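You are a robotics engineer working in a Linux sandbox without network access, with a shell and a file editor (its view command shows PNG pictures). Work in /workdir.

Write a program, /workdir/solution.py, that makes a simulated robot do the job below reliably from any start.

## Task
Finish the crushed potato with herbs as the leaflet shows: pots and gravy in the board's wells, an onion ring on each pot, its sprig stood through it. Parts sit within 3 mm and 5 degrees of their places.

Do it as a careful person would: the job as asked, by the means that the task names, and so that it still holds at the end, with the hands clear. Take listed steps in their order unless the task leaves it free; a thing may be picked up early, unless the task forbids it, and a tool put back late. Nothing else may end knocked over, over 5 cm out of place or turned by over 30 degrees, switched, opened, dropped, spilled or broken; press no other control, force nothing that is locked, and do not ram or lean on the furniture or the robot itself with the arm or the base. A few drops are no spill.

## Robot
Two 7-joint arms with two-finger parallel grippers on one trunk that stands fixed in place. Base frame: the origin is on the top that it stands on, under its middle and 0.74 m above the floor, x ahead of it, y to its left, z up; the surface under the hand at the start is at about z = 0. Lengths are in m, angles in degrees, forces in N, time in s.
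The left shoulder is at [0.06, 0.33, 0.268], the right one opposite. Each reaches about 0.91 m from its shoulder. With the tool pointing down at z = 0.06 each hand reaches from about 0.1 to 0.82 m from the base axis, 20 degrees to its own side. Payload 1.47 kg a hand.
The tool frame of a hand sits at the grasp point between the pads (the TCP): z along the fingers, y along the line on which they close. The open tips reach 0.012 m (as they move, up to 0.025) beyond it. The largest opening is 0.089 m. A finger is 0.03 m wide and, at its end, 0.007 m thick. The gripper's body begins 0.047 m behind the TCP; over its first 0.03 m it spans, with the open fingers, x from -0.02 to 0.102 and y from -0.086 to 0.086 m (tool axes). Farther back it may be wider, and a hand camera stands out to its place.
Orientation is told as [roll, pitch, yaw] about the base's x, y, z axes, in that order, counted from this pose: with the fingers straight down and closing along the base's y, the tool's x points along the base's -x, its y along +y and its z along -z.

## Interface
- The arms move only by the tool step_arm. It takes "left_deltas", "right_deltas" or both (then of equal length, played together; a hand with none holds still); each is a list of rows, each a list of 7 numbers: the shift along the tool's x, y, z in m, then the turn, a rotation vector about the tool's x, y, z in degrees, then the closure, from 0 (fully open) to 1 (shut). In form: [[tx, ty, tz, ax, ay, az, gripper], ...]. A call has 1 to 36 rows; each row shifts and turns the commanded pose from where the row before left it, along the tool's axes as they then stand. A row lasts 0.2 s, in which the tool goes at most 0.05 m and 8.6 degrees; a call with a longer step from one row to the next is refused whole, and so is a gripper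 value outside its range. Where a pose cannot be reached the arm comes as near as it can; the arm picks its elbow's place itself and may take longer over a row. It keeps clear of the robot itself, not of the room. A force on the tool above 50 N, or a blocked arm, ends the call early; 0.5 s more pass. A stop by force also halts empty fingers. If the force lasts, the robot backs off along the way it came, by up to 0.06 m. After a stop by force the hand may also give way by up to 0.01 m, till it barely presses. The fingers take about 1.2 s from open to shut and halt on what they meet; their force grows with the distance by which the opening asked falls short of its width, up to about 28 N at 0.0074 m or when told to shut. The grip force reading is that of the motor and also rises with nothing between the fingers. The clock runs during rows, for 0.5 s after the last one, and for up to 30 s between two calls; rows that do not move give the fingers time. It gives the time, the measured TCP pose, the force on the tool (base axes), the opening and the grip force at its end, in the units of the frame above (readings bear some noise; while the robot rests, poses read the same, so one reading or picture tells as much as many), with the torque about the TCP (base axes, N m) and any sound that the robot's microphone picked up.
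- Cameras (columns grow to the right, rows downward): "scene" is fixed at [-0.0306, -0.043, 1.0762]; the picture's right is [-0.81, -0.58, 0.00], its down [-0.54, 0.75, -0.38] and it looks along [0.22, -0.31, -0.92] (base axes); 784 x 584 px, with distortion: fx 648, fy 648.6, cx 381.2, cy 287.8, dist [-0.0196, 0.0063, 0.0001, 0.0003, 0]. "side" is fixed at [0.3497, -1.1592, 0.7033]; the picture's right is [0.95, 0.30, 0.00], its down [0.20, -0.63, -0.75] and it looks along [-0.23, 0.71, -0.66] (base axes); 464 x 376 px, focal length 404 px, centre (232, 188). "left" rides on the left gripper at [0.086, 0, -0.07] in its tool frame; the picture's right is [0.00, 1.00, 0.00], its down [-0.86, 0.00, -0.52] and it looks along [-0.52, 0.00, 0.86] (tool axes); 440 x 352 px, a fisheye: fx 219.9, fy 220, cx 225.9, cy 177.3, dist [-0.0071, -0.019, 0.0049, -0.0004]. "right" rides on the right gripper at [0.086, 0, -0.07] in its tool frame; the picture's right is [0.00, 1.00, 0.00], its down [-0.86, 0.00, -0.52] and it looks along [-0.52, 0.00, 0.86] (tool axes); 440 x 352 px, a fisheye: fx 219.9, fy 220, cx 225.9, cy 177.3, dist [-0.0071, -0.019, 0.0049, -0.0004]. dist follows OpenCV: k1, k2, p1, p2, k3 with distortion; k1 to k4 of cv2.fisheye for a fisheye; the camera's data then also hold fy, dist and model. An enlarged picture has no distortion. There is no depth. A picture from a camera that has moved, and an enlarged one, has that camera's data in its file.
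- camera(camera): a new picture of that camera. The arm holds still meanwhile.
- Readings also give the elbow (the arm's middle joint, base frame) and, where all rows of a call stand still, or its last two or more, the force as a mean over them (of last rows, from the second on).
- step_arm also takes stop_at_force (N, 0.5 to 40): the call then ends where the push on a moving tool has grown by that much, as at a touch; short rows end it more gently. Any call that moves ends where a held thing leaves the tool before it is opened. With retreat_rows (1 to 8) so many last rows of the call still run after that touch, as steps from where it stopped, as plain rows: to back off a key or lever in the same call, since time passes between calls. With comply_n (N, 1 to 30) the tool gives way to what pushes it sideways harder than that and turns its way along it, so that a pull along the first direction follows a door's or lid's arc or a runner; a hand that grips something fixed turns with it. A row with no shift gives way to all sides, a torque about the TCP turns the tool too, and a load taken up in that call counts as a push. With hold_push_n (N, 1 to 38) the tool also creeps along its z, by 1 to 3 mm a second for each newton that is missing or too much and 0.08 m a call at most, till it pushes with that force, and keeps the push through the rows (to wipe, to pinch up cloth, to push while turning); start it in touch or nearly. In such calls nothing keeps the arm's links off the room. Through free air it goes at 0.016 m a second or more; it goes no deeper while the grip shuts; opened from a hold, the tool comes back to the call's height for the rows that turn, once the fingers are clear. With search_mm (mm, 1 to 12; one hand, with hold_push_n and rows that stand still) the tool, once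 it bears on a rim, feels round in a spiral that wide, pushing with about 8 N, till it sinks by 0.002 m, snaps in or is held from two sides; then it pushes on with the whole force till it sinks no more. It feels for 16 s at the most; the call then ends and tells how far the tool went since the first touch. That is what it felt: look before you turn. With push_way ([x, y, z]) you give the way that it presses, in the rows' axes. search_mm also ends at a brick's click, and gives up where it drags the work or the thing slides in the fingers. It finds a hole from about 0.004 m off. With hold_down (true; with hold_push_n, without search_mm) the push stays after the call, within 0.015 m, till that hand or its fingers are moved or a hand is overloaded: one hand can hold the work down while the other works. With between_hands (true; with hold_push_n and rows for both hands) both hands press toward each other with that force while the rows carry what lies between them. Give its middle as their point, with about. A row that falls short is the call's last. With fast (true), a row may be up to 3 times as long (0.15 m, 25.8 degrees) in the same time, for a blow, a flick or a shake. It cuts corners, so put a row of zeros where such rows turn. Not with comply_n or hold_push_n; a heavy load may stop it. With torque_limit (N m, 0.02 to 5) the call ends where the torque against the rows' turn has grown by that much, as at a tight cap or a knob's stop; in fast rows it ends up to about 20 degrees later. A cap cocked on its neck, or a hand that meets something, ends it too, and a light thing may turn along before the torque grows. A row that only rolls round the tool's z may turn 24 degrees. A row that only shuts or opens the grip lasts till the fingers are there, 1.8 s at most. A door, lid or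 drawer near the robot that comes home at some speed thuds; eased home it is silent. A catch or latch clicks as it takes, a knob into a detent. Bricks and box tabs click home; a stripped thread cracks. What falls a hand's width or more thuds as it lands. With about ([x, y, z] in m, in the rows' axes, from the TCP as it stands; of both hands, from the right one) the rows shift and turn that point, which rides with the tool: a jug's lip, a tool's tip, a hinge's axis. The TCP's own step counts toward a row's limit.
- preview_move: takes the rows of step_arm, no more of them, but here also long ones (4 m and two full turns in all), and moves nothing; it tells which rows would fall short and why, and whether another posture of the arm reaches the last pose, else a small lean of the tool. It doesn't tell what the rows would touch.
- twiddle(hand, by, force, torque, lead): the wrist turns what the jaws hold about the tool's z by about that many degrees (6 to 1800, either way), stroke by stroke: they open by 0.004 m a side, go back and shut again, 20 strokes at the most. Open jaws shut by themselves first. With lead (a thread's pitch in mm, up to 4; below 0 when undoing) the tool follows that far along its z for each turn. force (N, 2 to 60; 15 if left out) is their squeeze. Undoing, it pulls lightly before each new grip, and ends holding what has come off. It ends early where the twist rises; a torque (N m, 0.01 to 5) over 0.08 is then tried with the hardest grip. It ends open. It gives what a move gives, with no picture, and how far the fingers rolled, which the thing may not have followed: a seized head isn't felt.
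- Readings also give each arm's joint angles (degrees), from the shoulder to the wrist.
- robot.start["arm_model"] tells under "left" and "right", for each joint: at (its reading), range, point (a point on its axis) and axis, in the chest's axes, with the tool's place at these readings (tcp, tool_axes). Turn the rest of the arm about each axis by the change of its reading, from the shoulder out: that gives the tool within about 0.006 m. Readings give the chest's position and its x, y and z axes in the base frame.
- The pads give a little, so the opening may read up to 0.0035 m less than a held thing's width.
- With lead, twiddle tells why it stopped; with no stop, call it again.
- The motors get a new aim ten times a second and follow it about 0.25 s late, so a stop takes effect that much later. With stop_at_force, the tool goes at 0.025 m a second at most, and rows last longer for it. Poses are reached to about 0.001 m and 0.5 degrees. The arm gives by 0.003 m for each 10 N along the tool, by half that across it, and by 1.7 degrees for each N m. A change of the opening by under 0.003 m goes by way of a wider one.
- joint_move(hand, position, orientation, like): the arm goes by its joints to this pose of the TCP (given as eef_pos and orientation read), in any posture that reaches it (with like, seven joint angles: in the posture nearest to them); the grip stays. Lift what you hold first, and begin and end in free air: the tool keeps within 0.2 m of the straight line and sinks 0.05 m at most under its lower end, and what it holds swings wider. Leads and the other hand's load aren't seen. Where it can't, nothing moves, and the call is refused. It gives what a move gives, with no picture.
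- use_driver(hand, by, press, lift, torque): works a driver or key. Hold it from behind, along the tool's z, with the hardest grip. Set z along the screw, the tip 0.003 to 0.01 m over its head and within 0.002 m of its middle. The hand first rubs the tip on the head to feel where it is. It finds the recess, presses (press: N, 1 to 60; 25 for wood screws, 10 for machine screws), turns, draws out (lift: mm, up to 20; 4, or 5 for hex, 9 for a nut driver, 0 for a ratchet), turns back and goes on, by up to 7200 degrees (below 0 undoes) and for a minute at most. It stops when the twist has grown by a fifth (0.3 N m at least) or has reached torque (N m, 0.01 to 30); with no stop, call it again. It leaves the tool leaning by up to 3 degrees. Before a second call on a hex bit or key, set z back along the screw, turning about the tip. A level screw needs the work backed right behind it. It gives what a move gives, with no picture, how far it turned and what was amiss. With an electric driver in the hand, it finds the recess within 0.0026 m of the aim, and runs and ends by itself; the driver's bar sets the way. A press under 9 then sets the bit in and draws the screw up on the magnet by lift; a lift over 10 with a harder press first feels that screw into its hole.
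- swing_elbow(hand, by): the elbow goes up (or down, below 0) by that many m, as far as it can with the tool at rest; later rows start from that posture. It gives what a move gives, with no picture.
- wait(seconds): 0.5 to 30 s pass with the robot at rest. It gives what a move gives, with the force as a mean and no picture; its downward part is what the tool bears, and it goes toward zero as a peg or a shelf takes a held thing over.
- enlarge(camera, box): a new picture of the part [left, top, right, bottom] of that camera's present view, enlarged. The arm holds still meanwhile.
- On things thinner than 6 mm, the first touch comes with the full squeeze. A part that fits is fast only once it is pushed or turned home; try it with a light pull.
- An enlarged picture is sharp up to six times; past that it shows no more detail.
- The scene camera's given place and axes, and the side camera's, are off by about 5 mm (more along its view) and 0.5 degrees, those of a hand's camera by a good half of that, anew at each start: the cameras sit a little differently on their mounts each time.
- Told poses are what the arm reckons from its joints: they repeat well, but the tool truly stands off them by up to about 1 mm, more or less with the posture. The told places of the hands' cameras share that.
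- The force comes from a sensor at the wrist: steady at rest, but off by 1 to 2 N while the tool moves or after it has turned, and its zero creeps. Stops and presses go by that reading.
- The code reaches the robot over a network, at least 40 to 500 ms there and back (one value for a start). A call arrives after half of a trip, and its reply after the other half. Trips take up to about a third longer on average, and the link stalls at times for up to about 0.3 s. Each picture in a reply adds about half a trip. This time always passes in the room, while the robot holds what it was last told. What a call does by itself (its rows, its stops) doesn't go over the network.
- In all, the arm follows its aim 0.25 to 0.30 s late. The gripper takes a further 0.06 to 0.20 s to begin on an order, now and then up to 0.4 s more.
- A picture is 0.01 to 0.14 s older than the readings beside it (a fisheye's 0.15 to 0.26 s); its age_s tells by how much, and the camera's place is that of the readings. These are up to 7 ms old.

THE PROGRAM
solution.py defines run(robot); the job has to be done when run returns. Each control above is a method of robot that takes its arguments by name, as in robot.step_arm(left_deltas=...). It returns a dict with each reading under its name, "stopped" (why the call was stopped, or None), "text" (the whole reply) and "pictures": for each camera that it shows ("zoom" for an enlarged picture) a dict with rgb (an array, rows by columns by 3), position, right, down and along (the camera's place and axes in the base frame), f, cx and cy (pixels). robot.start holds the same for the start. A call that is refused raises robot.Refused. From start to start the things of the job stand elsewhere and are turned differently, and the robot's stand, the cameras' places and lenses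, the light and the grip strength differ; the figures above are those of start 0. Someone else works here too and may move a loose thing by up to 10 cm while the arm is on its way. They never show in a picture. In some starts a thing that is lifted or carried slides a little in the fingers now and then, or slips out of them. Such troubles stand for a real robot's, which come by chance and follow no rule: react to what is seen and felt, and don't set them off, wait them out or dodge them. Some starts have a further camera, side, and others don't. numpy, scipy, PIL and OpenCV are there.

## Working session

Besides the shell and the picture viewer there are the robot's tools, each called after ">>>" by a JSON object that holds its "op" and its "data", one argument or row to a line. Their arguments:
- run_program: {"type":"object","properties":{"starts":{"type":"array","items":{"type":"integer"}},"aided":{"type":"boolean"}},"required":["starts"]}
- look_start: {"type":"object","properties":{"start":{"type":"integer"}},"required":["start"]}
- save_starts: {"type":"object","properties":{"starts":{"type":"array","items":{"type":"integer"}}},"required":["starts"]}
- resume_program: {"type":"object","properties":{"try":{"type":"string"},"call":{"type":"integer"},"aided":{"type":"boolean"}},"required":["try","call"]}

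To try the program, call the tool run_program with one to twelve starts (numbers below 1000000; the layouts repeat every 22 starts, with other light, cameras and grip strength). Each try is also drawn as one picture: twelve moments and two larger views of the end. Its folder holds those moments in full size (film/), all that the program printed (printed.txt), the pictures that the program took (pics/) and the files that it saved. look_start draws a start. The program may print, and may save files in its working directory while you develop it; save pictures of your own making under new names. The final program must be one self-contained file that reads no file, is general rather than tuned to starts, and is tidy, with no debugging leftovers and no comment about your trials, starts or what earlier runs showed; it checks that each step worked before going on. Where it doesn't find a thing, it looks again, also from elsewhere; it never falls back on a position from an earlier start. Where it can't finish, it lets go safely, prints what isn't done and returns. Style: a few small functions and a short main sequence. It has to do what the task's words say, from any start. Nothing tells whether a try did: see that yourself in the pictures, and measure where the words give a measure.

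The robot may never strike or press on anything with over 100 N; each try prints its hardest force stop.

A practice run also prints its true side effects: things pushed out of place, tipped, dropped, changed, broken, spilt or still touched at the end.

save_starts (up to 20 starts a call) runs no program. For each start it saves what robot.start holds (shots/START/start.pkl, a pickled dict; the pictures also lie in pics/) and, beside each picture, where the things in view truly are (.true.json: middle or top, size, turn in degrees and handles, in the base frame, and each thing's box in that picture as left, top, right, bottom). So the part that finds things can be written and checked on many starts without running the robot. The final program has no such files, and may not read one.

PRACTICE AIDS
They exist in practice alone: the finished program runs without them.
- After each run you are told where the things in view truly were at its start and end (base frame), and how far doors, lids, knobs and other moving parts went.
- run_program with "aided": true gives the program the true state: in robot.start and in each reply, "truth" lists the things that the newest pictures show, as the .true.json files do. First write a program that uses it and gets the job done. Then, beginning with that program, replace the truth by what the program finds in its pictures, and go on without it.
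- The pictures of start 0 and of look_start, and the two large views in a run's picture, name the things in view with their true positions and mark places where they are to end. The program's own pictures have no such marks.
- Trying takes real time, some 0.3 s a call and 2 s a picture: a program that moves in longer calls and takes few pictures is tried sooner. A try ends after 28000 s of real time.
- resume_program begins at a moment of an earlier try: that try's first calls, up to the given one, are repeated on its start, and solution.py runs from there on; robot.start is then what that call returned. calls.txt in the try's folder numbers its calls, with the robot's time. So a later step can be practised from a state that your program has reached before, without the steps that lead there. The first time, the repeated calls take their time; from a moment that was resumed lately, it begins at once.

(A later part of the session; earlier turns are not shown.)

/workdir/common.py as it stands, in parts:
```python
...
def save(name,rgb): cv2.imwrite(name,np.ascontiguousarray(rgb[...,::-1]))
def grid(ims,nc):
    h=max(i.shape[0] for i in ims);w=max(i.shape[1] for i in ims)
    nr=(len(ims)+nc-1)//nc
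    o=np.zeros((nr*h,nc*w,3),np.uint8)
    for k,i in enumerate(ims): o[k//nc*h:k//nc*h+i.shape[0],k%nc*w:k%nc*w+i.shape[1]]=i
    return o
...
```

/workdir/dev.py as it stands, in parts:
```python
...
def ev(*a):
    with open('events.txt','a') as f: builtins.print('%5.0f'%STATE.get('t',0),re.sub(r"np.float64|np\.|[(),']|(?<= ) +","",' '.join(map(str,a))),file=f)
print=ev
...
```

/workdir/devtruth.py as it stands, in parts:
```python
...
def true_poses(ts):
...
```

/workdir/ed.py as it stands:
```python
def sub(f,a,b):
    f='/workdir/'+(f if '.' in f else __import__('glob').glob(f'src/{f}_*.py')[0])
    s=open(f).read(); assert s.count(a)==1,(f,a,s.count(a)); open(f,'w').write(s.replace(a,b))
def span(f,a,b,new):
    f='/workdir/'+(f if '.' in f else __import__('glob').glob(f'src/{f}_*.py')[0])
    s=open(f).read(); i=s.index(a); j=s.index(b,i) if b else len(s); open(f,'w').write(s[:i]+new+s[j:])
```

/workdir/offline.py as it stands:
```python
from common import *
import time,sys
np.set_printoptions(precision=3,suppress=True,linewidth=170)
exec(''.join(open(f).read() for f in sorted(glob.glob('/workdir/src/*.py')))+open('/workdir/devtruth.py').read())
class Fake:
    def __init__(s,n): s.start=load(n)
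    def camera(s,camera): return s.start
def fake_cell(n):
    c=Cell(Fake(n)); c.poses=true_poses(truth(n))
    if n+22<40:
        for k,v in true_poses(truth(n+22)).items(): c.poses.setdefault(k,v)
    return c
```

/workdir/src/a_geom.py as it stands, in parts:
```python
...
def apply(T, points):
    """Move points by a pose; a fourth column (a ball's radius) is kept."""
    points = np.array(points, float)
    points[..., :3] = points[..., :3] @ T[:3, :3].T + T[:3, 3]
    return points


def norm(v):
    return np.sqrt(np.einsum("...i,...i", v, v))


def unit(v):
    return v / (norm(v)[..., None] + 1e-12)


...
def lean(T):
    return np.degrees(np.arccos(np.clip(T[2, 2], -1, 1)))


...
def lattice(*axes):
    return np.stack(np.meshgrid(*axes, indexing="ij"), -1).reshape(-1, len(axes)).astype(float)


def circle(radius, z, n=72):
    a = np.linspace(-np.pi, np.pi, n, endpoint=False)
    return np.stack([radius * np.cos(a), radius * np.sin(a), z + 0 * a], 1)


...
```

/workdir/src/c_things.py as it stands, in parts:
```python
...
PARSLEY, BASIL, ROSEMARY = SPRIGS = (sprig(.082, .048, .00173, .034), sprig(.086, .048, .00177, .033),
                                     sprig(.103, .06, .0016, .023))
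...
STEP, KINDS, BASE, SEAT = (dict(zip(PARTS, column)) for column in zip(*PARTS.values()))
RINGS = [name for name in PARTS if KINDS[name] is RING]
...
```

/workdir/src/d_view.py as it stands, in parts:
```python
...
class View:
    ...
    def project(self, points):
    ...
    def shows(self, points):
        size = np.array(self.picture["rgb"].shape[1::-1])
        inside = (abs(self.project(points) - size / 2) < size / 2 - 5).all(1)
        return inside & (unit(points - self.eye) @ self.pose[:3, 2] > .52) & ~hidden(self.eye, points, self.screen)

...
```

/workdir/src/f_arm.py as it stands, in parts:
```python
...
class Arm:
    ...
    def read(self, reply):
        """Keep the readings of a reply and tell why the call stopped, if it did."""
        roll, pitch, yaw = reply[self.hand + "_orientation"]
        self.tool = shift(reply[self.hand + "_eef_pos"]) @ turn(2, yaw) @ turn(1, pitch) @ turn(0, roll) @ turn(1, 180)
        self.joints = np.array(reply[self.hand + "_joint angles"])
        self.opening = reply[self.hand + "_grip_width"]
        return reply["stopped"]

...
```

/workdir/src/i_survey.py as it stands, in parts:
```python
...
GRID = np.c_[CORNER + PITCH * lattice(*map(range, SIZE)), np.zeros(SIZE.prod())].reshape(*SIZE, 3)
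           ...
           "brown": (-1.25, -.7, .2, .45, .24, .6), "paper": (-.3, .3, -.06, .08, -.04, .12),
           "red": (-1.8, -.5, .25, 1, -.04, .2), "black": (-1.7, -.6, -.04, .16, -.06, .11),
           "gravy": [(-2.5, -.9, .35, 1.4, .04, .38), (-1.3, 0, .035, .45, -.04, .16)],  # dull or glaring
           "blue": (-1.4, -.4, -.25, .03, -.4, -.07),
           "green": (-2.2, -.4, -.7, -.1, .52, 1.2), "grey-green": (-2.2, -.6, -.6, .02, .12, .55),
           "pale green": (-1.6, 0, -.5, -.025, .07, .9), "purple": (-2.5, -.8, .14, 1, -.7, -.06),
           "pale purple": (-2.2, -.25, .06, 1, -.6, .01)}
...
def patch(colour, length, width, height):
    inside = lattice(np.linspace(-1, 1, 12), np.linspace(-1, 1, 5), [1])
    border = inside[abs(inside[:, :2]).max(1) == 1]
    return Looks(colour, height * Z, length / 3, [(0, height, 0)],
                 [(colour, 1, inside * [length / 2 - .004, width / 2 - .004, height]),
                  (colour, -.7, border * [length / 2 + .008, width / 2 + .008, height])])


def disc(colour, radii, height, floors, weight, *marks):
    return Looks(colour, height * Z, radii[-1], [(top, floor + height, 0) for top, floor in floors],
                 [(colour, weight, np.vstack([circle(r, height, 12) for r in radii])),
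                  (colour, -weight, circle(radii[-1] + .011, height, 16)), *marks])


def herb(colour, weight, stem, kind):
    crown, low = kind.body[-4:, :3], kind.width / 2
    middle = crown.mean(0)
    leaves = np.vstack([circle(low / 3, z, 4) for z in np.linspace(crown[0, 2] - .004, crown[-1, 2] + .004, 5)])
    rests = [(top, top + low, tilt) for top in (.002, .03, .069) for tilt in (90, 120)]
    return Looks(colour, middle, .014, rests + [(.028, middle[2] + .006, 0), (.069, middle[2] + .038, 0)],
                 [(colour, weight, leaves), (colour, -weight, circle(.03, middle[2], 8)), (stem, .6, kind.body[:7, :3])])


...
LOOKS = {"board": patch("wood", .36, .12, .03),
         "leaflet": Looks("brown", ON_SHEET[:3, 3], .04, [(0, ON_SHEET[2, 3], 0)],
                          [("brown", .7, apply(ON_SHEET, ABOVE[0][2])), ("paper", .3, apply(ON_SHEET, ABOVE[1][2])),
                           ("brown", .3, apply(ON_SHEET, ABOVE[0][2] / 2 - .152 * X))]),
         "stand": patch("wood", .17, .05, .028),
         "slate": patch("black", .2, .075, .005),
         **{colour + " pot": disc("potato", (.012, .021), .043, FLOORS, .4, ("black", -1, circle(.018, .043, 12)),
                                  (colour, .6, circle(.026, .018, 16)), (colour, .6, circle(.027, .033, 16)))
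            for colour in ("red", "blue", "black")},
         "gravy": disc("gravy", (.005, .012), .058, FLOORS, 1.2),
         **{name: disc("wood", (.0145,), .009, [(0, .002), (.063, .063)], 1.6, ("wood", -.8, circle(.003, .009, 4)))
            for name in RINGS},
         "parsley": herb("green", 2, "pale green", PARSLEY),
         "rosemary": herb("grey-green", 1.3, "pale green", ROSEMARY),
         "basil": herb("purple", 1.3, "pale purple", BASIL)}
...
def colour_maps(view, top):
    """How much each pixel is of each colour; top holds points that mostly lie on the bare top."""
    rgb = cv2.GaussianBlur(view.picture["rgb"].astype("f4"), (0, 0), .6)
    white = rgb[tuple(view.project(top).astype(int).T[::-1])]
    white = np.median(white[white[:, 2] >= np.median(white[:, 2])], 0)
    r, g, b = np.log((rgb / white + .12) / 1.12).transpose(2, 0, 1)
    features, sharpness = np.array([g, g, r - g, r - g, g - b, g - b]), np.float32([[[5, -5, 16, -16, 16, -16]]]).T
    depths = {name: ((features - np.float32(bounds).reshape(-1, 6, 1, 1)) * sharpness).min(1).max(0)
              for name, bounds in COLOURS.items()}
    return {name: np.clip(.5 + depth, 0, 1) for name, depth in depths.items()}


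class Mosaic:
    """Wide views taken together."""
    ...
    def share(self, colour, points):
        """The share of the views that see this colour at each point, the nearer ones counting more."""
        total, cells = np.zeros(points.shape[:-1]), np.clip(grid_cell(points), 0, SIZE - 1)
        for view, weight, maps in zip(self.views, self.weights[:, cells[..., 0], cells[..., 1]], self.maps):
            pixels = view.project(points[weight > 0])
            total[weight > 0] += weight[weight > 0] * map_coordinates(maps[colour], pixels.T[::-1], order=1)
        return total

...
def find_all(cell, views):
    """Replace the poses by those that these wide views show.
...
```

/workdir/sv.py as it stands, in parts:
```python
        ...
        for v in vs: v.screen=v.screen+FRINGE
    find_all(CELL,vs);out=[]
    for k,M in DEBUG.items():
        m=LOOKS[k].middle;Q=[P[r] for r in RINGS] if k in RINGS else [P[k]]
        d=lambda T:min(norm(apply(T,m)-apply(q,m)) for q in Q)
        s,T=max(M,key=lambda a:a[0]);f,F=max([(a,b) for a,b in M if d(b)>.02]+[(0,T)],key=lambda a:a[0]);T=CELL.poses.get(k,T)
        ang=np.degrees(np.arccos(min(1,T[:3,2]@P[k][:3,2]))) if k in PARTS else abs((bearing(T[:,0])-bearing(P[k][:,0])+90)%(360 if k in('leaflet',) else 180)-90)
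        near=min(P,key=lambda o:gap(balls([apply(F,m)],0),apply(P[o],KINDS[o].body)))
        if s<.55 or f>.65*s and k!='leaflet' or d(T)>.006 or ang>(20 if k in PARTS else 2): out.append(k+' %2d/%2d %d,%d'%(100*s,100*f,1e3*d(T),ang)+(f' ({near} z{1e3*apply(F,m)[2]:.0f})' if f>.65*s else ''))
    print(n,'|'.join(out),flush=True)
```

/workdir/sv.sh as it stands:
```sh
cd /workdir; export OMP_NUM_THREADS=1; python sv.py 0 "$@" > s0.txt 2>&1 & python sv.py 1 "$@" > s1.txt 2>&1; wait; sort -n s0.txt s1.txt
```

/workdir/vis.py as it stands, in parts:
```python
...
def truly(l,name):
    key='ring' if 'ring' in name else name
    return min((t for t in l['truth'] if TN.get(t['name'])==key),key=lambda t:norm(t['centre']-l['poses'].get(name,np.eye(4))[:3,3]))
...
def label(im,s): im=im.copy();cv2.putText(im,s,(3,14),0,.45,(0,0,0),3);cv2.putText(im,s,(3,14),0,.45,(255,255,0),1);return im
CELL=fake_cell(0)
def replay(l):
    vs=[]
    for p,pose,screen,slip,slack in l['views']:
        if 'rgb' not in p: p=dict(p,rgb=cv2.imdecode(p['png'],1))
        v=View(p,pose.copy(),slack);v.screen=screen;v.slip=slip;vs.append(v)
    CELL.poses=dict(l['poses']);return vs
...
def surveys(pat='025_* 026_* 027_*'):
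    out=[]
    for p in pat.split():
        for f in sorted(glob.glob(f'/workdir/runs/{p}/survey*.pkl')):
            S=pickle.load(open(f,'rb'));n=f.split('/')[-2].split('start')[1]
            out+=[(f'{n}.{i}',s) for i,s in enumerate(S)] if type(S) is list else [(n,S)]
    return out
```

View /workdir/o.png

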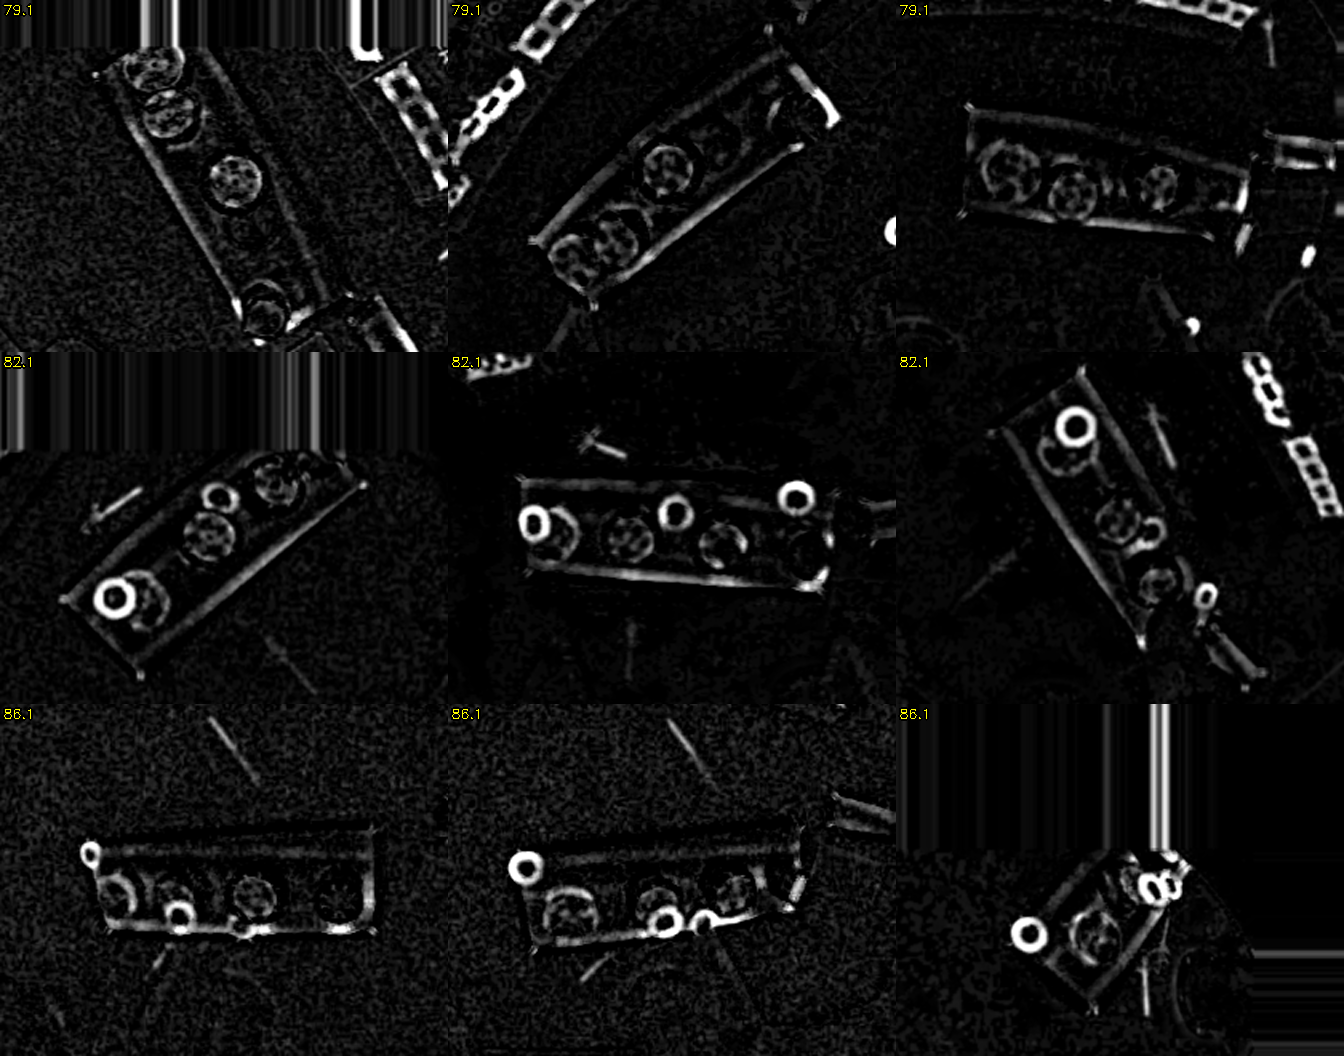

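```bash
cd /workdir && cat > t2.py <<'E'
from ed import *
sub('i','''    r, g, b = np.log((rgb / white + .12) / 1.12).transpose(2, 0, 1)
''','''    r, g, b = np.log((rgb / white + .12) / 1.12).transpose(2, 0, 1)
    ridges = cv2.morphologyEx(rgb @ ((X - Z) / white), cv2.MORPH_TOPHAT, np.ones((8, 8)))
''')
sub('i','''    return {name: np.clip(.5 + depth''','''    depths["batter"] = np.float32(14 * ridges - 1)  # the colour of wood, but in narrow ridges
    return {name: np.clip(.5 + depth''')
sub('i','np.ones((8, 8))','np.ones((7, 7))')
sub('i','''disc("wood", (.0145,), .009, [(0, .002), (.063, .063)], 1.6, ("wood", -.8, circle(.003, .009, 4)))''','''disc("batter", (.0145,), .009, [(0, .002), (.03, .03), (.063, .063)], 1.4,
                       ("batter", -.8, circle(.003, .009, 4)))''')
sub('sv.py',"    find_all(CELL,vs)","    if 'before' in l: CELL.poses=dict(l['before'])\n    CELL.done=l.get('done',set())\n    find_all(CELL,vs)")
E
python t2.py; sed -i 's/if s<.55 or f>.65\*s/if k in RINGS or s<.55 or f>.65*s/' sv.py; time bash sv.sh '029_*'
```

```text
79.0 first ring 116/40 2,0|second ring 97/40 2,0|third ring 92/40 3,0|parsley 127/91 3,2 (rosemary z71)
79.1 board 38/38 86,0 (board z30)|stand 74/59 1,0 (board z28)|blue pot 20/20 30,0 (blue pot z43)|black pot 22/22 92,0 (blue pot z43)|gravy 47/47 30,0 (gravy z58)|first ring 118/20 2,0|second ring 107/20 2,0|third ring 94/20 3,0|parsley 128/95 2,2 (rosemary z71)|basil 70/ 0 2,35|red pot 22/22 25,0 (red pot z43)
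80.0 first ring 121/19 2,0|second ring 118/19 5,0|third ring 108/19 2,0
80.1 red pot 49/33 0,0 (black pot z43)|first ring 117/20 2,0|second ring 113/20 4,0|third ring 105/20 2,0|gravy 62/35 8,0
81.0 first ring 118/40 2,0|second ring 117/40 2,0|third ring 91/40 2,0
81.1 board 54/38 1,0 (board z30)|red pot 69/69 23,66 (red pot z61)|black pot 42/ 5 2,0|gravy 58/38 5,0 (gravy z76)|first ring 111/48 2,0|second ring 110/48 2,0|third ring 96/48 2,0
82.0 first ring 118/21 2,0|second ring 115/23 4,0|third ring 102/23 3,0|basil 99/ 6 2,44
82.1 board 53/30 1,0|first ring 111/21 2,180|second ring 94/21 6,0|third ring 66/21 6,180|parsley 150/150 42,122 (parsley z19)|basil 73/73 45,150 (basil z19)|rosemary 93/38 6,0
84.0 first ring 112/38 3,0|second ring 111/38 2,0|third ring 91/38 3,0
84.1 parsley 124/124 47,128 (parsley z19)|first ring 87/27 0,0|second ring 87/27 1,0|third ring 32/32 3,0 (leaflet z72)|rosemary 89/59 2,0 (rosemary z80)
85.0 first ring 120/32 2,0|second ring 109/32 2,0|third ring 108/32 3,0
85.1 first ring 116/54 2,0|second ring 111/54 2,0|third ring 103/54 2,0|red pot 42/ 5 2,0|blue pot 43/ 2 8,0|black pot 34/17 2,0|gravy 57/38 12,0 (first ring z58)
86.0 stand 74/48 1,0 (stand z28)|first ring 120/18 2,0|second ring 118/18 3,0|third ring 103/18 3,0
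86.1 first ring 109/34 6,180|second ring 91/34 1,180|third ring 69/34 6,0|parsley 114/114 47,102 (parsley z19)|rosemary 15/15 58,176 (rosemary z14)|basil 79/44 18,43
87.0 first ring 123/26 2,0|second ring 113/26 2,0|third ring 102/26 3,0
87.1 first ring 124/33 2,0|second ring 112/33 2,0|parsley 129/129 37,99 (parsley z19)|rosemary 56/56 51,29 (rosemary z14)|basil 110/110 53,178 (basil z19)|third ring 104/33 1,0
real	1m19.438s
user	2m21.054s
sys	0m0.690s
```

```bash
cd /workdir && cat > t.py <<'E'
exec(open('vis.py').read())
ims=[]
for n,l in surveys('029_*'):
    if n not in('79.1','82.1','85.1','86.1','80.1','81.1'): continue
    vs=replay(l);P=true_poses(l['truth']);c=P['board'][:3,3];M=Mosaic(vs)
    for k in ['board','red pot','blue pot','black pot','gravy']:
        print(n,k,[(col,round(M.share(col,apply(P[k],pts)).mean(),2)) for col,w,pts in LOOKS[k].marks])
    G=apply(P['board'],lattice(np.arange(-.24,.24,.002),np.arange(-.12,.12,.002),[.03])).reshape(240,120,3).transpose(1,0,2)
    for col,h in(('wood',0),('potato',.035),('brown',0)):
        ims.append(label(cv2.resize(np.repeat((255*M.share(col,G+h*Z)).astype('u1')[...,None],3,2),None,fx=1.6,fy=1.6),n+col))
save('o.png',grid(ims,3))
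E
python t.py | sed 's/np.float64//g;s/[(),]//g'
```

```text
79.1 board ['wood' 0.49 'wood' 0.0]
79.1 red pot ['potato' 0.71 'potato' 0.06 'black' 0.0 'red' 0.08 'red' 0.04]
79.1 blue pot ['potato' 0.82 'potato' 0.0 'black' 0.0 'blue' 0.03 'blue' 0.09]
79.1 black pot ['potato' 0.86 'potato' 0.05 'black' 0.0 'black' 0.0 'black' 0.01]
79.1 gravy ['gravy' 0.78 'gravy' 0.28]
80.1 board ['wood' 0.59 'wood' 0.01]
80.1 red pot ['potato' 0.78 'potato' 0.02 'black' 0.0 'red' 0.16 'red' 0.14]
80.1 blue pot ['potato' 0.71 'potato' 0.01 'black' 0.0 'blue' 0.22 'blue' 0.3]
80.1 black pot ['potato' 0.84 'potato' 0.02 'black' 0.0 'black' 0.32 'black' 0.25]
80.1 gravy ['gravy' 0.84 'gravy' 0.38]
81.1 board ['wood' 0.54 'wood' 0.0]
81.1 red pot ['potato' 0.03 'potato' 0.04 'black' 0.0 'red' 0.57 'red' 0.57]
81.1 blue pot ['potato' 0.79 'potato' 0.0 'black' 0.0 'blue' 0.49 'blue' 0.4]
81.1 black pot ['potato' 0.8 'potato' 0.01 'black' 0.01 'black' 0.05 'black' 0.1]
81.1 gravy ['gravy' 0.82 'gravy' 0.49]
82.1 board ['wood' 0.5 'wood' 0.01]
82.1 red pot ['potato' 0.54 'potato' 0.01 'black' 0.0 'red' 0.05 'red' 0.17]
82.1 blue pot ['potato' 0.67 'potato' 0.0 'black' 0.0 'blue' 0.05 'blue' 0.14]
82.1 black pot ['potato' 0.81 'potato' 0.0 'black' 0.0 'black' 0.01 'black' 0.03]
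82.1 gravy ['gravy' 0.64 'gravy' 0.49]
85.1 board ['wood' 0.6 'wood' 0.0]
85.1 red pot ['potato' 0.81 'potato' 0.0 'black' 0.0 'red' 0.04 'red' 0.08]
85.1 blue pot ['potato' 0.72 'potato' 0.02 'black' 0.0 'blue' 0.04 'blue' 0.09]
85.1 black pot ['potato' 0.84 'potato' 0.0 'black' 0.0 'black' 0.0 'black' 0.0]
85.1 gravy ['gravy' 0.77 'gravy' 0.42]
86.1 board ['wood' 0.56 'wood' 0.01]
86.1 red pot ['potato' 0.78 'potato' 0.0 'black' 0.0 'red' 0.07 'red' 0.2]
86.1 blue pot ['potato' 0.81 'potato' 0.01 'black' 0.0 'blue' 0.03 'blue' 0.19]
86.1 black pot ['potato' 0.43 'potato' 0.01 'black' 0.01 'black' 0.0 'black' 0.01]
86.1 gravy ['gravy' 0.84 'gravy' 0.45]
```

View /workdir/o.png

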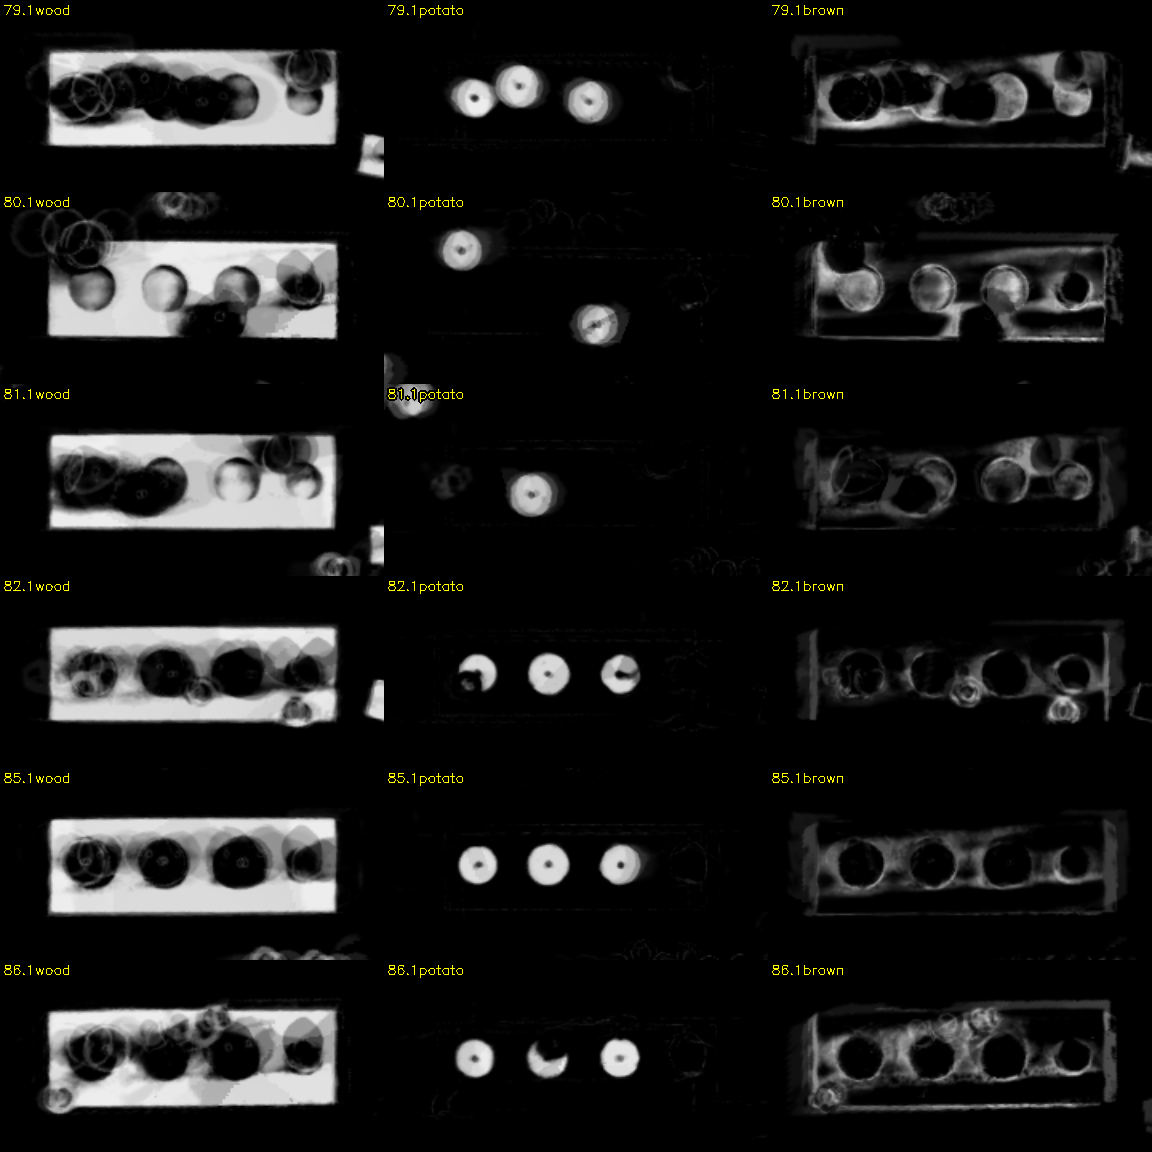

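```bash
cd /workdir && cat > t.py <<'E'
exec(open('vis.py').read())
S=surveys('029_* 027_*')+surveys('026_*')
for n,l in S[int(sys.argv[1])::2]:
    vs=replay(l);P=true_poses(l['truth']);M=Mosaic(vs);out=[]
    for k in ['red pot','blue pot','black pot']:
        if k not in P: continue
        W=apply(P[k],np.r_[circle(.0275,.033,16),circle(.028,.04,16)])
        out.append('z%2d '%(1e3*P[k][2,3])+' '.join('%2d'%(100*M.share(c,W).mean()) for c in('red','blue','black')))
    print(n,' | '.join(out),flush=True)
E
export OMP_NUM_THREADS=1; python t.py 0 > s0.txt & python t.py 1 > s1.txt; wait; sort -n s0.txt s1.txt | paste - - ; grep -h -A2 "has slipped" runs/02[5-8]_*/events.txt runs/02[5-8]_*/printed.txt | cut -c1-110 | grep -v '^--' | head -30
```

```text
55 z 0 32  0  0 | z 0  0 32  2 | z 0  0  0 22	56 z 0 25  0  0 | z 0  0 28  0 | z 0  0  0 24
57 z 0 20  0  0 | z 0  0 19  1 | z 0  0  0 12	58 z 0 27  0  0 | z 0  0 32  1 | z 0  0  0 30
59 z 0 19  0  0 | z 0  0 34  6 | z 0  0  0 26	60 z 0 26  0  0 | z 0  0 23  9 | z 0  0  0 25
61 z 0 29  0  0 | z 0  0 27  1 | z 0  0  0 19	62 z 0 20  0  0 | z 0  0 28  1 | z 0  0  0 21
63 z 0 31  0  0 | z 0  0 32  5 | z 0  0  0 28	64 z 0 20  0  0 | z 0  0 23  3 | z 0  0  0 17
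65 z 0 32  0  1 | z 0  0 27  1 | z 0  0  0 25	66.0 z 0 34  0  0 | z 0  0 20  3 | z 0  0  0 18
66.1 z18 17  0  0 | z18  1 16  7 | z18  4  0  3	66.2 z18 20  0  0 | z18  1 15  8 | z18  4  0  4
67.0 z 0 26  0  2 | z 0  0 28  2 | z 0  0  0 22	67.1 z18 11  0  0 | z18  0 11 10 | z18  3  0  1
68.0 z 0 33  0  0 | z 0  0 36  1 | z 0  0  0 35	68.1 z18 28  0  0 | z 0  0 40  0 | z 0  0  0 24
69.0 z 0 36  0  0 | z 0  0 30  2 | z 0  0  0 22	69.1 z 0 32  0  0 | z 0  0 29  2 | z 0  0  0 19
69.2 z18 12  0  0 | z18  2  5 22 | z18  2  0  0	69.3 z18 12  0  0 | z18  0  7 21 | z18  2  0  1
69.4 z18 11  0  0 | z18  2  7 20 | z18  5  0  0	69.5 z18 12  0  0 | z18  1  7 18 | z18  5  0  0
69.6 z18 11  0  0 | z18  0  6 21 | z18  4  0  0	69.7 z18 12  0  0 | z18  0  7 22 | z18  7  0  0
69.8 z18 11  0  0 | z18  1  6 20 | z18  6  0  0	69.9 z18 11  0  0 | z18  0  7 22 | z18  6  0  0
70.0 z 0 30  0  0 | z 0  0 29  1 | z 0  0  0 16	70.1 z18  7  0  0 | z 0  0 30  1 | z 0  0  0 14
71.0 z 0 34  0  2 | z 0  0 25  4 | z 0  0  0 33	71.1 z18 12  0  0 | z18  0 17  9 | z18  5  0  2
71.2 z18 14  0  0 | z18  0 18 11 | z18  5  0  1	71.3 z18 10  0  0 | z18  1 18  8 | z18  6  0  0
79.0 z 0 18  0  0 | z 0  0 19  3 | z 0  0  0  7	79.1 z24  3  0  0 | z30  0  9 16 | z30  1  0  0
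80.0 z 0 25  0  0 | z 0  0 35  2 | z 0  0  0 27	80.1 z30 13  0  0 | z30  0 29 11 | z 0  0  0 23
81.0 z 0 24  0  0 | z 0  0 39  0 | z 0  0  0 35	81.1 z41 49  0  0 | z 0  0 37  0 | z30  2  0 11
82.0 z 0 31  0  0 | z 0  0 32  3 | z 0  0  0 29	82.1 z18 20  0  0 | z18  0 15 13 | z18  1  0  5
84.0 z 0 25  0  0 | z 0  0 31  1 | z 0  0  0 29	84.1 z18 16  0  0 | z18  0 23 10 | z18  1  0  9
85.0 z 0 29  0  0 | z 0  0 31  4 | z 0  0  0 23	85.1 z18  9  0  0 | z23  0  7 12 | z18  3  0  0
86.0 z 0 32  0  3 | z 0  0 27  2 | z 0  0  0 34	86.1 z18 19  0  0 | z18  0 21 11 | z18  5  0  1
87.0 z 0 35  0  0 | z 0  0 34  4 | z 0  0  0 36	87.1 z 0 36  0  0 | z18  1 12 14 | z18  4  0  0
```

```bash
cd /workdir && cat > t.py <<'E'
exec(open('vis.py').read())
S=surveys('029_* 027_*')
F={}
for n,l in S:
    if n in('69.4','69.5','69.6','69.7','69.8','69.9','71.2','71.3','66.2'): continue
    vs=replay(l);P=true_poses(l['truth']);out=[]
    feats=[]
    for v in vs:
        rgb=cv2.GaussianBlur(v.picture['rgb'].astype('f4'),(0,0),.6)
        G=GRID[::5,::5].reshape(-1,3)+.02*Z;w=v.shows(G)/norm(G-v.eye)**2;G=G[w>w.max()/2]
        white=rgb[tuple(v.project(G).astype(int).T[::-1])];white=np.median(white[white[:,2]>=np.median(white[:,2])],0)
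        r,g,b=np.log((rgb/white+.12)/1.12).transpose(2,0,1);feats.append(np.dstack([g,r-g,g-b]))
    for k in ['red pot','blue pot','black pot']:
        if k not in P or lean(P[k])>30: continue
        W=apply(P[k],np.r_[circle(.0275,.033,32),circle(.028,.039,32)]);N=unit((W-P[k][:3,3])*[1,1,0]);A=[]
        for v,f in zip(vs,feats):
            ok=v.shows(W)&((unit(v.eye-W)*N).sum(1)>.35)&(norm(v.eye-W)<.6)
            A+=list(f[tuple(np.rint(v.project(W[ok])).astype(int).T[::-1])])
        F.setdefault((k,P[k][2,3]>.01),[]).append(np.array(A))
        out.append('%4d'%len(A)+' '.join('%4d'%x for x in 100*np.median(A,0)))
    if n[-1]!='0' or n<'70': print(n,' | '.join(out),flush=True)
ims=[]
for ax in((1,2),(1,0)):
  for on in(0,1):
    im=np.full((450,600,3),255,'u1')
    tr=lambda p:(int(200+300*p[ax[0]]),int(250-400*p[2]) if ax[1]==2 else int(-200*p[0]))
    for x in np.arange(-2,2,.1):
        c=(150,)*3 if abs(x*2-round(x*2))<.01 else (230,)*3
        u,v=tr([x,x,x]);cv2.line(im,(u,0),(u,450),c);cv2.line(im,(0,v),(600,v),c)
    for k,c in(('red pot',(255,0,0)),('blue pot',(0,0,255)),('black pot',(0,0,0))):
        for p in np.vstack(F[k,on]): cv2.circle(im,tr(p),1,c,-1)
    ims.append(im)
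save('o.png',grid(ims,2))
E
python t.py
```

```text
79.1   62 -33   13   27 |   68-120   -4  -19 |   48-163   21   17
80.1   56-152   92   24 |   66-111  -12  -24 |   63-122    7    6
81.1   94 -92  -15  -26 |   63-147   17    3
82.1   72-131   70   18 |   64-139   -5  -26 |   40-159   17   12
84.1   56-143   81   20 |   66-115  -11  -24 |   78-150   21    9
85.1   45-147   81   22 |   48 -98    0  -19 |   76-159   28   16
86.1   80-148   82   19 |   57-131   -5  -24 |  116-179   27   11
87.1   61-121   69   11 |   58-142   -3  -26 |   52-176   35   16
66.0   72-104   67   10 |   75-102  -13  -24 |   70-123    7    3
66.1   62-161   85   18 |  105-139   -2  -25 |  120-180   23   12
67.0   68-115   67   10 |   64 -91  -14  -23 |   84-120    7    4
67.1   60-165   90   18 |   67-149   -3  -25 |   93-169   23   16
68.0   56 -97   57    6 |   92 -85  -12  -23 |   65-105    5    0
68.1   54-121   68   16 |  109 -82  -12  -24 |   76-100    4    0
69.0   65-131   70   15 |   66 -99  -13  -24 |   63-118   10    6
69.1   64-125   70   15 |   47-103  -12  -25 |   58-118    9    4
69.2   55-159   88   21 |   80-138    0  -22 |   54-166   24   15
69.3   68-158   88   21 |   80-136   -3  -24 |   56-167   23   14
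70.1   69-144   81   26 |   66 -90   -7  -19 |   50-114   10   10
71.1   47-146   84   21 |  124-130   -3  -24 |   80-174   27   14
```

View /workdir/o.png

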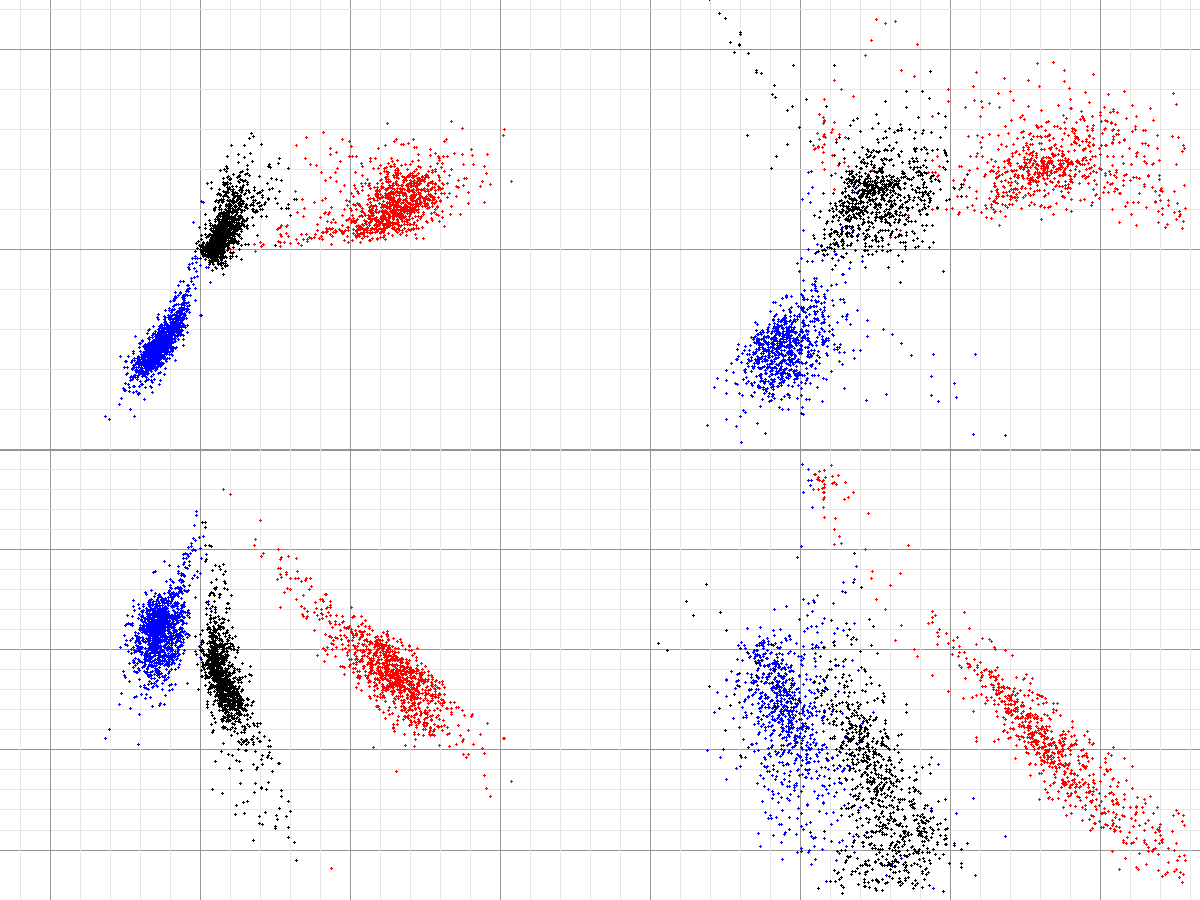

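```bash
cd /workdir && cat > t2.py <<'E'
from ed import *
sub('i','''"red": (-1.8, -.5, .25, 1, -.04, .2), "black": (-1.7, -.6, -.04, .16, -.06, .11),''','''"red": (-2.5, -.5, .46, 1.5, -.02, .42), "blue": (-2, -.4, -.28, .12, -.45, -.08),
           "black": [(-1.7, -.6, -.04, .16, -.06, .11), (-2.5, -1.2, .05, .45, -.04, .3)],  # on the top or on wood''')
sub('i','''           "blue": (-1.4, -.4, -.25, .03, -.4, -.07),
''','')
sub('i','''FLOORS, .4, ("black", -1, circle(.018, .043, 12)),
                                  (colour, .6, circle(.026, .018, 16)), (colour, .6, circle(.027, .033, 16)))''','''FLOORS, .5, ("black", -1, circle(.018, .043, 12)),
                                  (colour, 1.2, np.r_[circle(.027, .024, 16), circle(.027, .035, 16)]))''')
sub('i','''[(colour, 1, inside * [length / 2 - .004, width / 2 - .004, height]),''','''[(colour, 1, np.r_[inside, border, border] * [length / 2 - .004, width / 2 - .004, height]),''')
E
python t2.py; cat > t.py <<'E'
exec(open('vis.py').read())
ims=[]
for n,l in surveys('029_*'):
    if n not in('87.1','86.1'): continue
    vs=replay(l);M=Mosaic(vs)
    for k in('rosemary','parsley'):
      c=np.array(truly(l,k)['centre'])
      G=(c+lattice(np.arange(-.07,.07,.001),np.arange(-.07,.07,.001),[0])).reshape(140,140,3)
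      v=min([v for v in vs if v.shows(c[None])[0]],key=lambda v:norm(v.eye-c));u=v.project(G).astype('f4')
      ims.append(cv2.remap(v.picture['rgb'],u[...,0],u[...,1],cv2.INTER_CUBIC))
      if k=='rosemary':
        f=cv2.GaussianBlur(ims[-1].astype('f4'),(0,0),1).reshape(-1,3);r,g,b=np.log((f/np.median(f,0)+.12)/1.12).T
        for lo,hi in((-3,-1.2),(-1.2,-.9),(-.9,-.6),(-.6,-.4),(-.4,-.25)):
            m=(g>lo)&(g<hi)&(norm(G-c).ravel()<.055);print(n,lo,m.sum(),m.any() and (np.percentile((r-g)[m],[10,50,90]),np.percentile((g-b)[m],[10,50,90])))
      for col in('grey-green','pale green','green','batter'): ims.append(label(np.repeat((255*M.share(col,G)).astype('u1')[...,None],3,2),col))
save('o.png',cv2.resize(grid(ims,5),None,fx=1.7,fy=1.7))
E
python t.py
```

```text
86.1 -3 4 (array([0.052, 0.085, 0.099]), array([0.114, 0.12 , 0.135]))
86.1 -1.2 125 (array([-0.014,  0.027,  0.075]), array([0.078, 0.131, 0.184]))
86.1 -0.9 207 (array([-0.05 ,  0.01 ,  0.039]), array([0.044, 0.087, 0.139]))
86.1 -0.6 310 (array([-0.013,  0.02 ,  0.063]), array([0.023, 0.056, 0.095]))
86.1 -0.4 306 (array([-0.004,  0.015,  0.042]), array([0.008, 0.027, 0.066]))
87.1 -3 13 (array([-0.179, -0.137, -0.118]), array([0.37 , 0.419, 0.46 ]))
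87.1 -1.2 132 (array([-0.176, -0.123, -0.071]), array([0.226, 0.301, 0.412]))
87.1 -0.9 633 (array([-0.081,  0.19 ,  0.221]), array([0.141, 0.209, 0.283]))
87.1 -0.6 1113 (array([-0.012,  0.188,  0.219]), array([0.08 , 0.204, 0.259]))
87.1 -0.4 687 (array([-0.013,  0.172,  0.209]), array([0.025, 0.22 , 0.276]))
```

View /workdir/o.png

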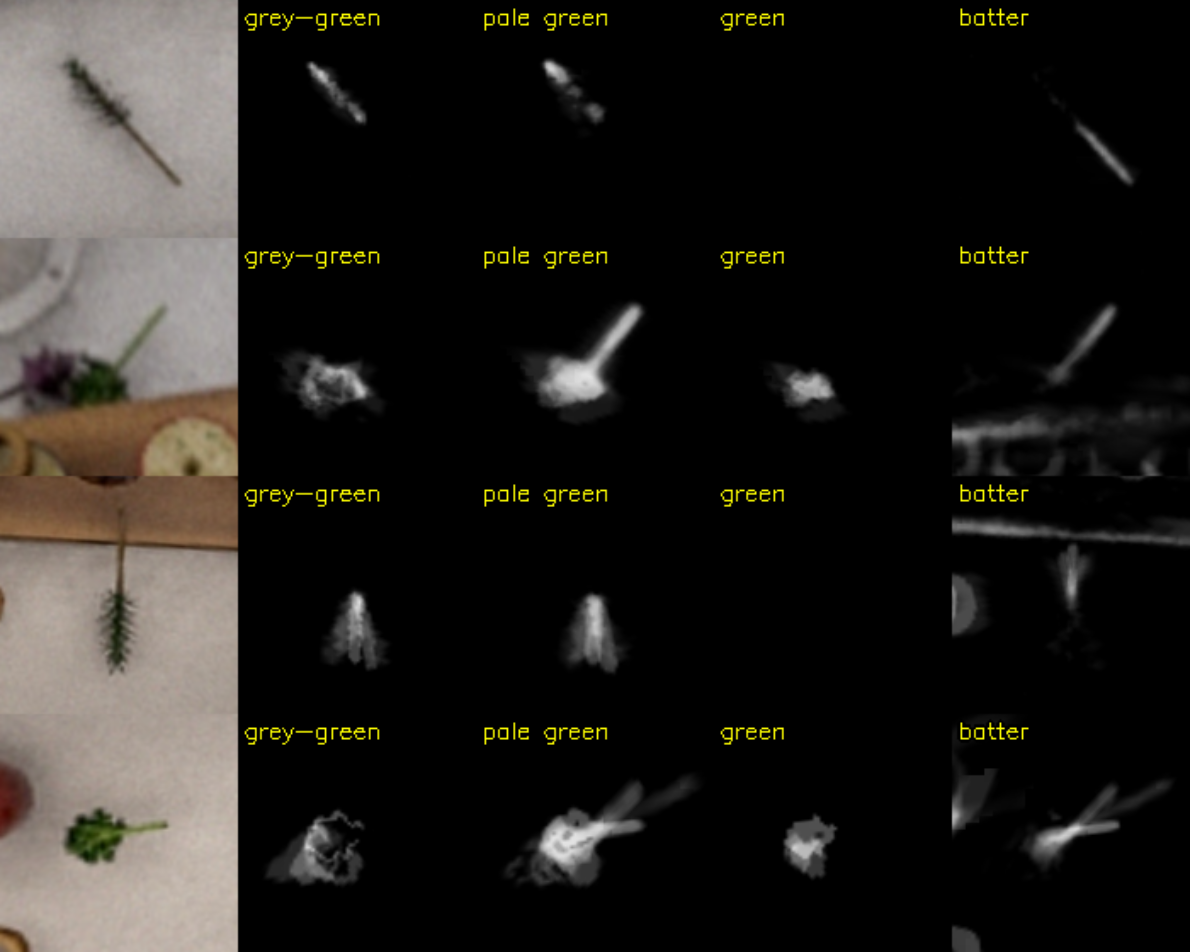

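```bash
cd /workdir && cat > t2.py <<'E'
from ed import *
sub('i','"grey-green": (-2.2, -.6, -.6, .02, .12, .55)','"grey-green": (-2.2, -.5, -.6, .04, .09, .55)')
sub('i','herb("grey-green", 1.3, "pale green", ROSEMARY)','herb("grey-green", 1.3, "tan", ROSEMARY)')
sub('i','circle(low / 3, z, 4)','circle(low / 4, z, 4)')
s=open('src/i_survey.py').read().replace('"batter"','"tan"');open('src/i_survey.py','w').write(s)
sub('sv.py','if k in RINGS or s<.55','if s<.55')
sub('sv.py',"        d=lambda T:min(norm(apply(T,m)-apply(q,m)) for q in Q)\n","        if KINDS[k] in SPRIGS: m=truly(l,k)['size'][2]/2*Z\n        d=lambda T:min(norm(apply(T,m)-apply(q,m)) for q in Q)\n")
sub('sv.py',"np.degrees(np.arccos(min(1,T[:3,2]@P[k][:3,2])))","abs(lean(T)-lean(P[k]))%180")
sub('sv.py',"d(T)>.006","d(T)>.007")
E
python t2.py; time bash sv.sh '029_* 027_*'
```

```text
66.0 blue pot 65/42 0,0 (black pot z43)
66.1 parsley 147/97 3,0 (parsley z102)
66.2 
67.0 stand 74/49 0,0 (stand z28)|red pot 62/45 5,0 (black pot z43)
67.1 stand 75/50 1,0 (stand z28)|basil 91/78 2,11 (basil z34)|parsley 171/131 4,0 (parsley z102)
68.0 red pot 58/42 0,0 (black pot z43)
68.1 board 70/47 1,0 (board z30)|parsley 171/152 3,1 (parsley z35)
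69.0 basil 95/95 23,39 (basil z34)
69.1 basil 104/64 18,33
69.2 stand 78/51 0,0 (stand z28)|basil 90/90 24,41 (basil z34)|parsley 176/124 3,0 (parsley z102)
69.3 basil 97/65 2,0 (basil z29)
69.9 rosemary 91/44 7,0
70.0 basil 93/42 7,11
70.1 
71.0 stand 72/49 3,0 (stand z28)
71.1 board 74/52 1,0 (black pot z30)|stand 76/52 3,0 (stand z28)|basil 133/93 3,4 (basil z34)
71.2 board 73/51 3,0 (black pot z30)|stand 71/48 1,0 (stand z28)
71.3 board 73/51 1,0 (black pot z30)|stand 74/50 2,0 (stand z28)|basil 133/94 2,4 (basil z34)
79.0 red pot 67/44 1,0 (blue pot z43)
79.1 board 61/44 2,0 (board z30)|blue pot 54/40 1,0 (black pot z73)|black pot 56/38 2,0 (red pot z73)|parsley 137/102 1,1 (rosemary z47)|rosemary 53/38 2,0 (second ring z11)|red pot 63/11 8,0
80.0 parsley 107/86 2,3 (parsley z33)
80.1 red pot 75/51 1,0 (red pot z43)|parsley 109/87 0,3 (parsley z35)|gravy 62/35 8,0
81.0 red pot 65/43 2,0 (black pot z43)|parsley 149/148 2,0 (parsley z35)
81.1 board 59/41 1,0 (board z30)|red pot 70/51 19,66 (red pot z73)|gravy 58/38 5,0 (gravy z76)
82.0 red pot 64/45 0,0 (black pot z43)|basil 106/106 20,41 (basil z34)
82.1 board 61/40 1,0 (gravy z30)|basil 83/79 13,40 (basil z34)|rosemary 95/40 7,0
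84.0 red pot 62/42 4,0 (black pot z43)|parsley 113/95 8,3 (parsley z35)
84.1 parsley 137/137 22,39 (parsley z34)|basil 107/94 2,1 (basil z34)|second ring 52/27 2,0|third ring 36/36 20,0 (leaflet z72)
85.0 red pot 63/42 1,0 (blue pot z43)
85.1 blue pot 50/ 3 8,0|gravy 57/38 12,0 (first ring z58)
86.0 stand 75/49 1,0 (stand z28)|parsley 129/123 2,9 (parsley z35)
86.1 parsley 127/127 33,45 (board z35)
87.0 stand 80/52 0,0 (rosemary z28)
87.1 board 77/50 1,0 (board z30)|basil 124/90 6,0 (basil z34)
real	2m57.407s
user	5m31.665s
sys	0m1.253s
```

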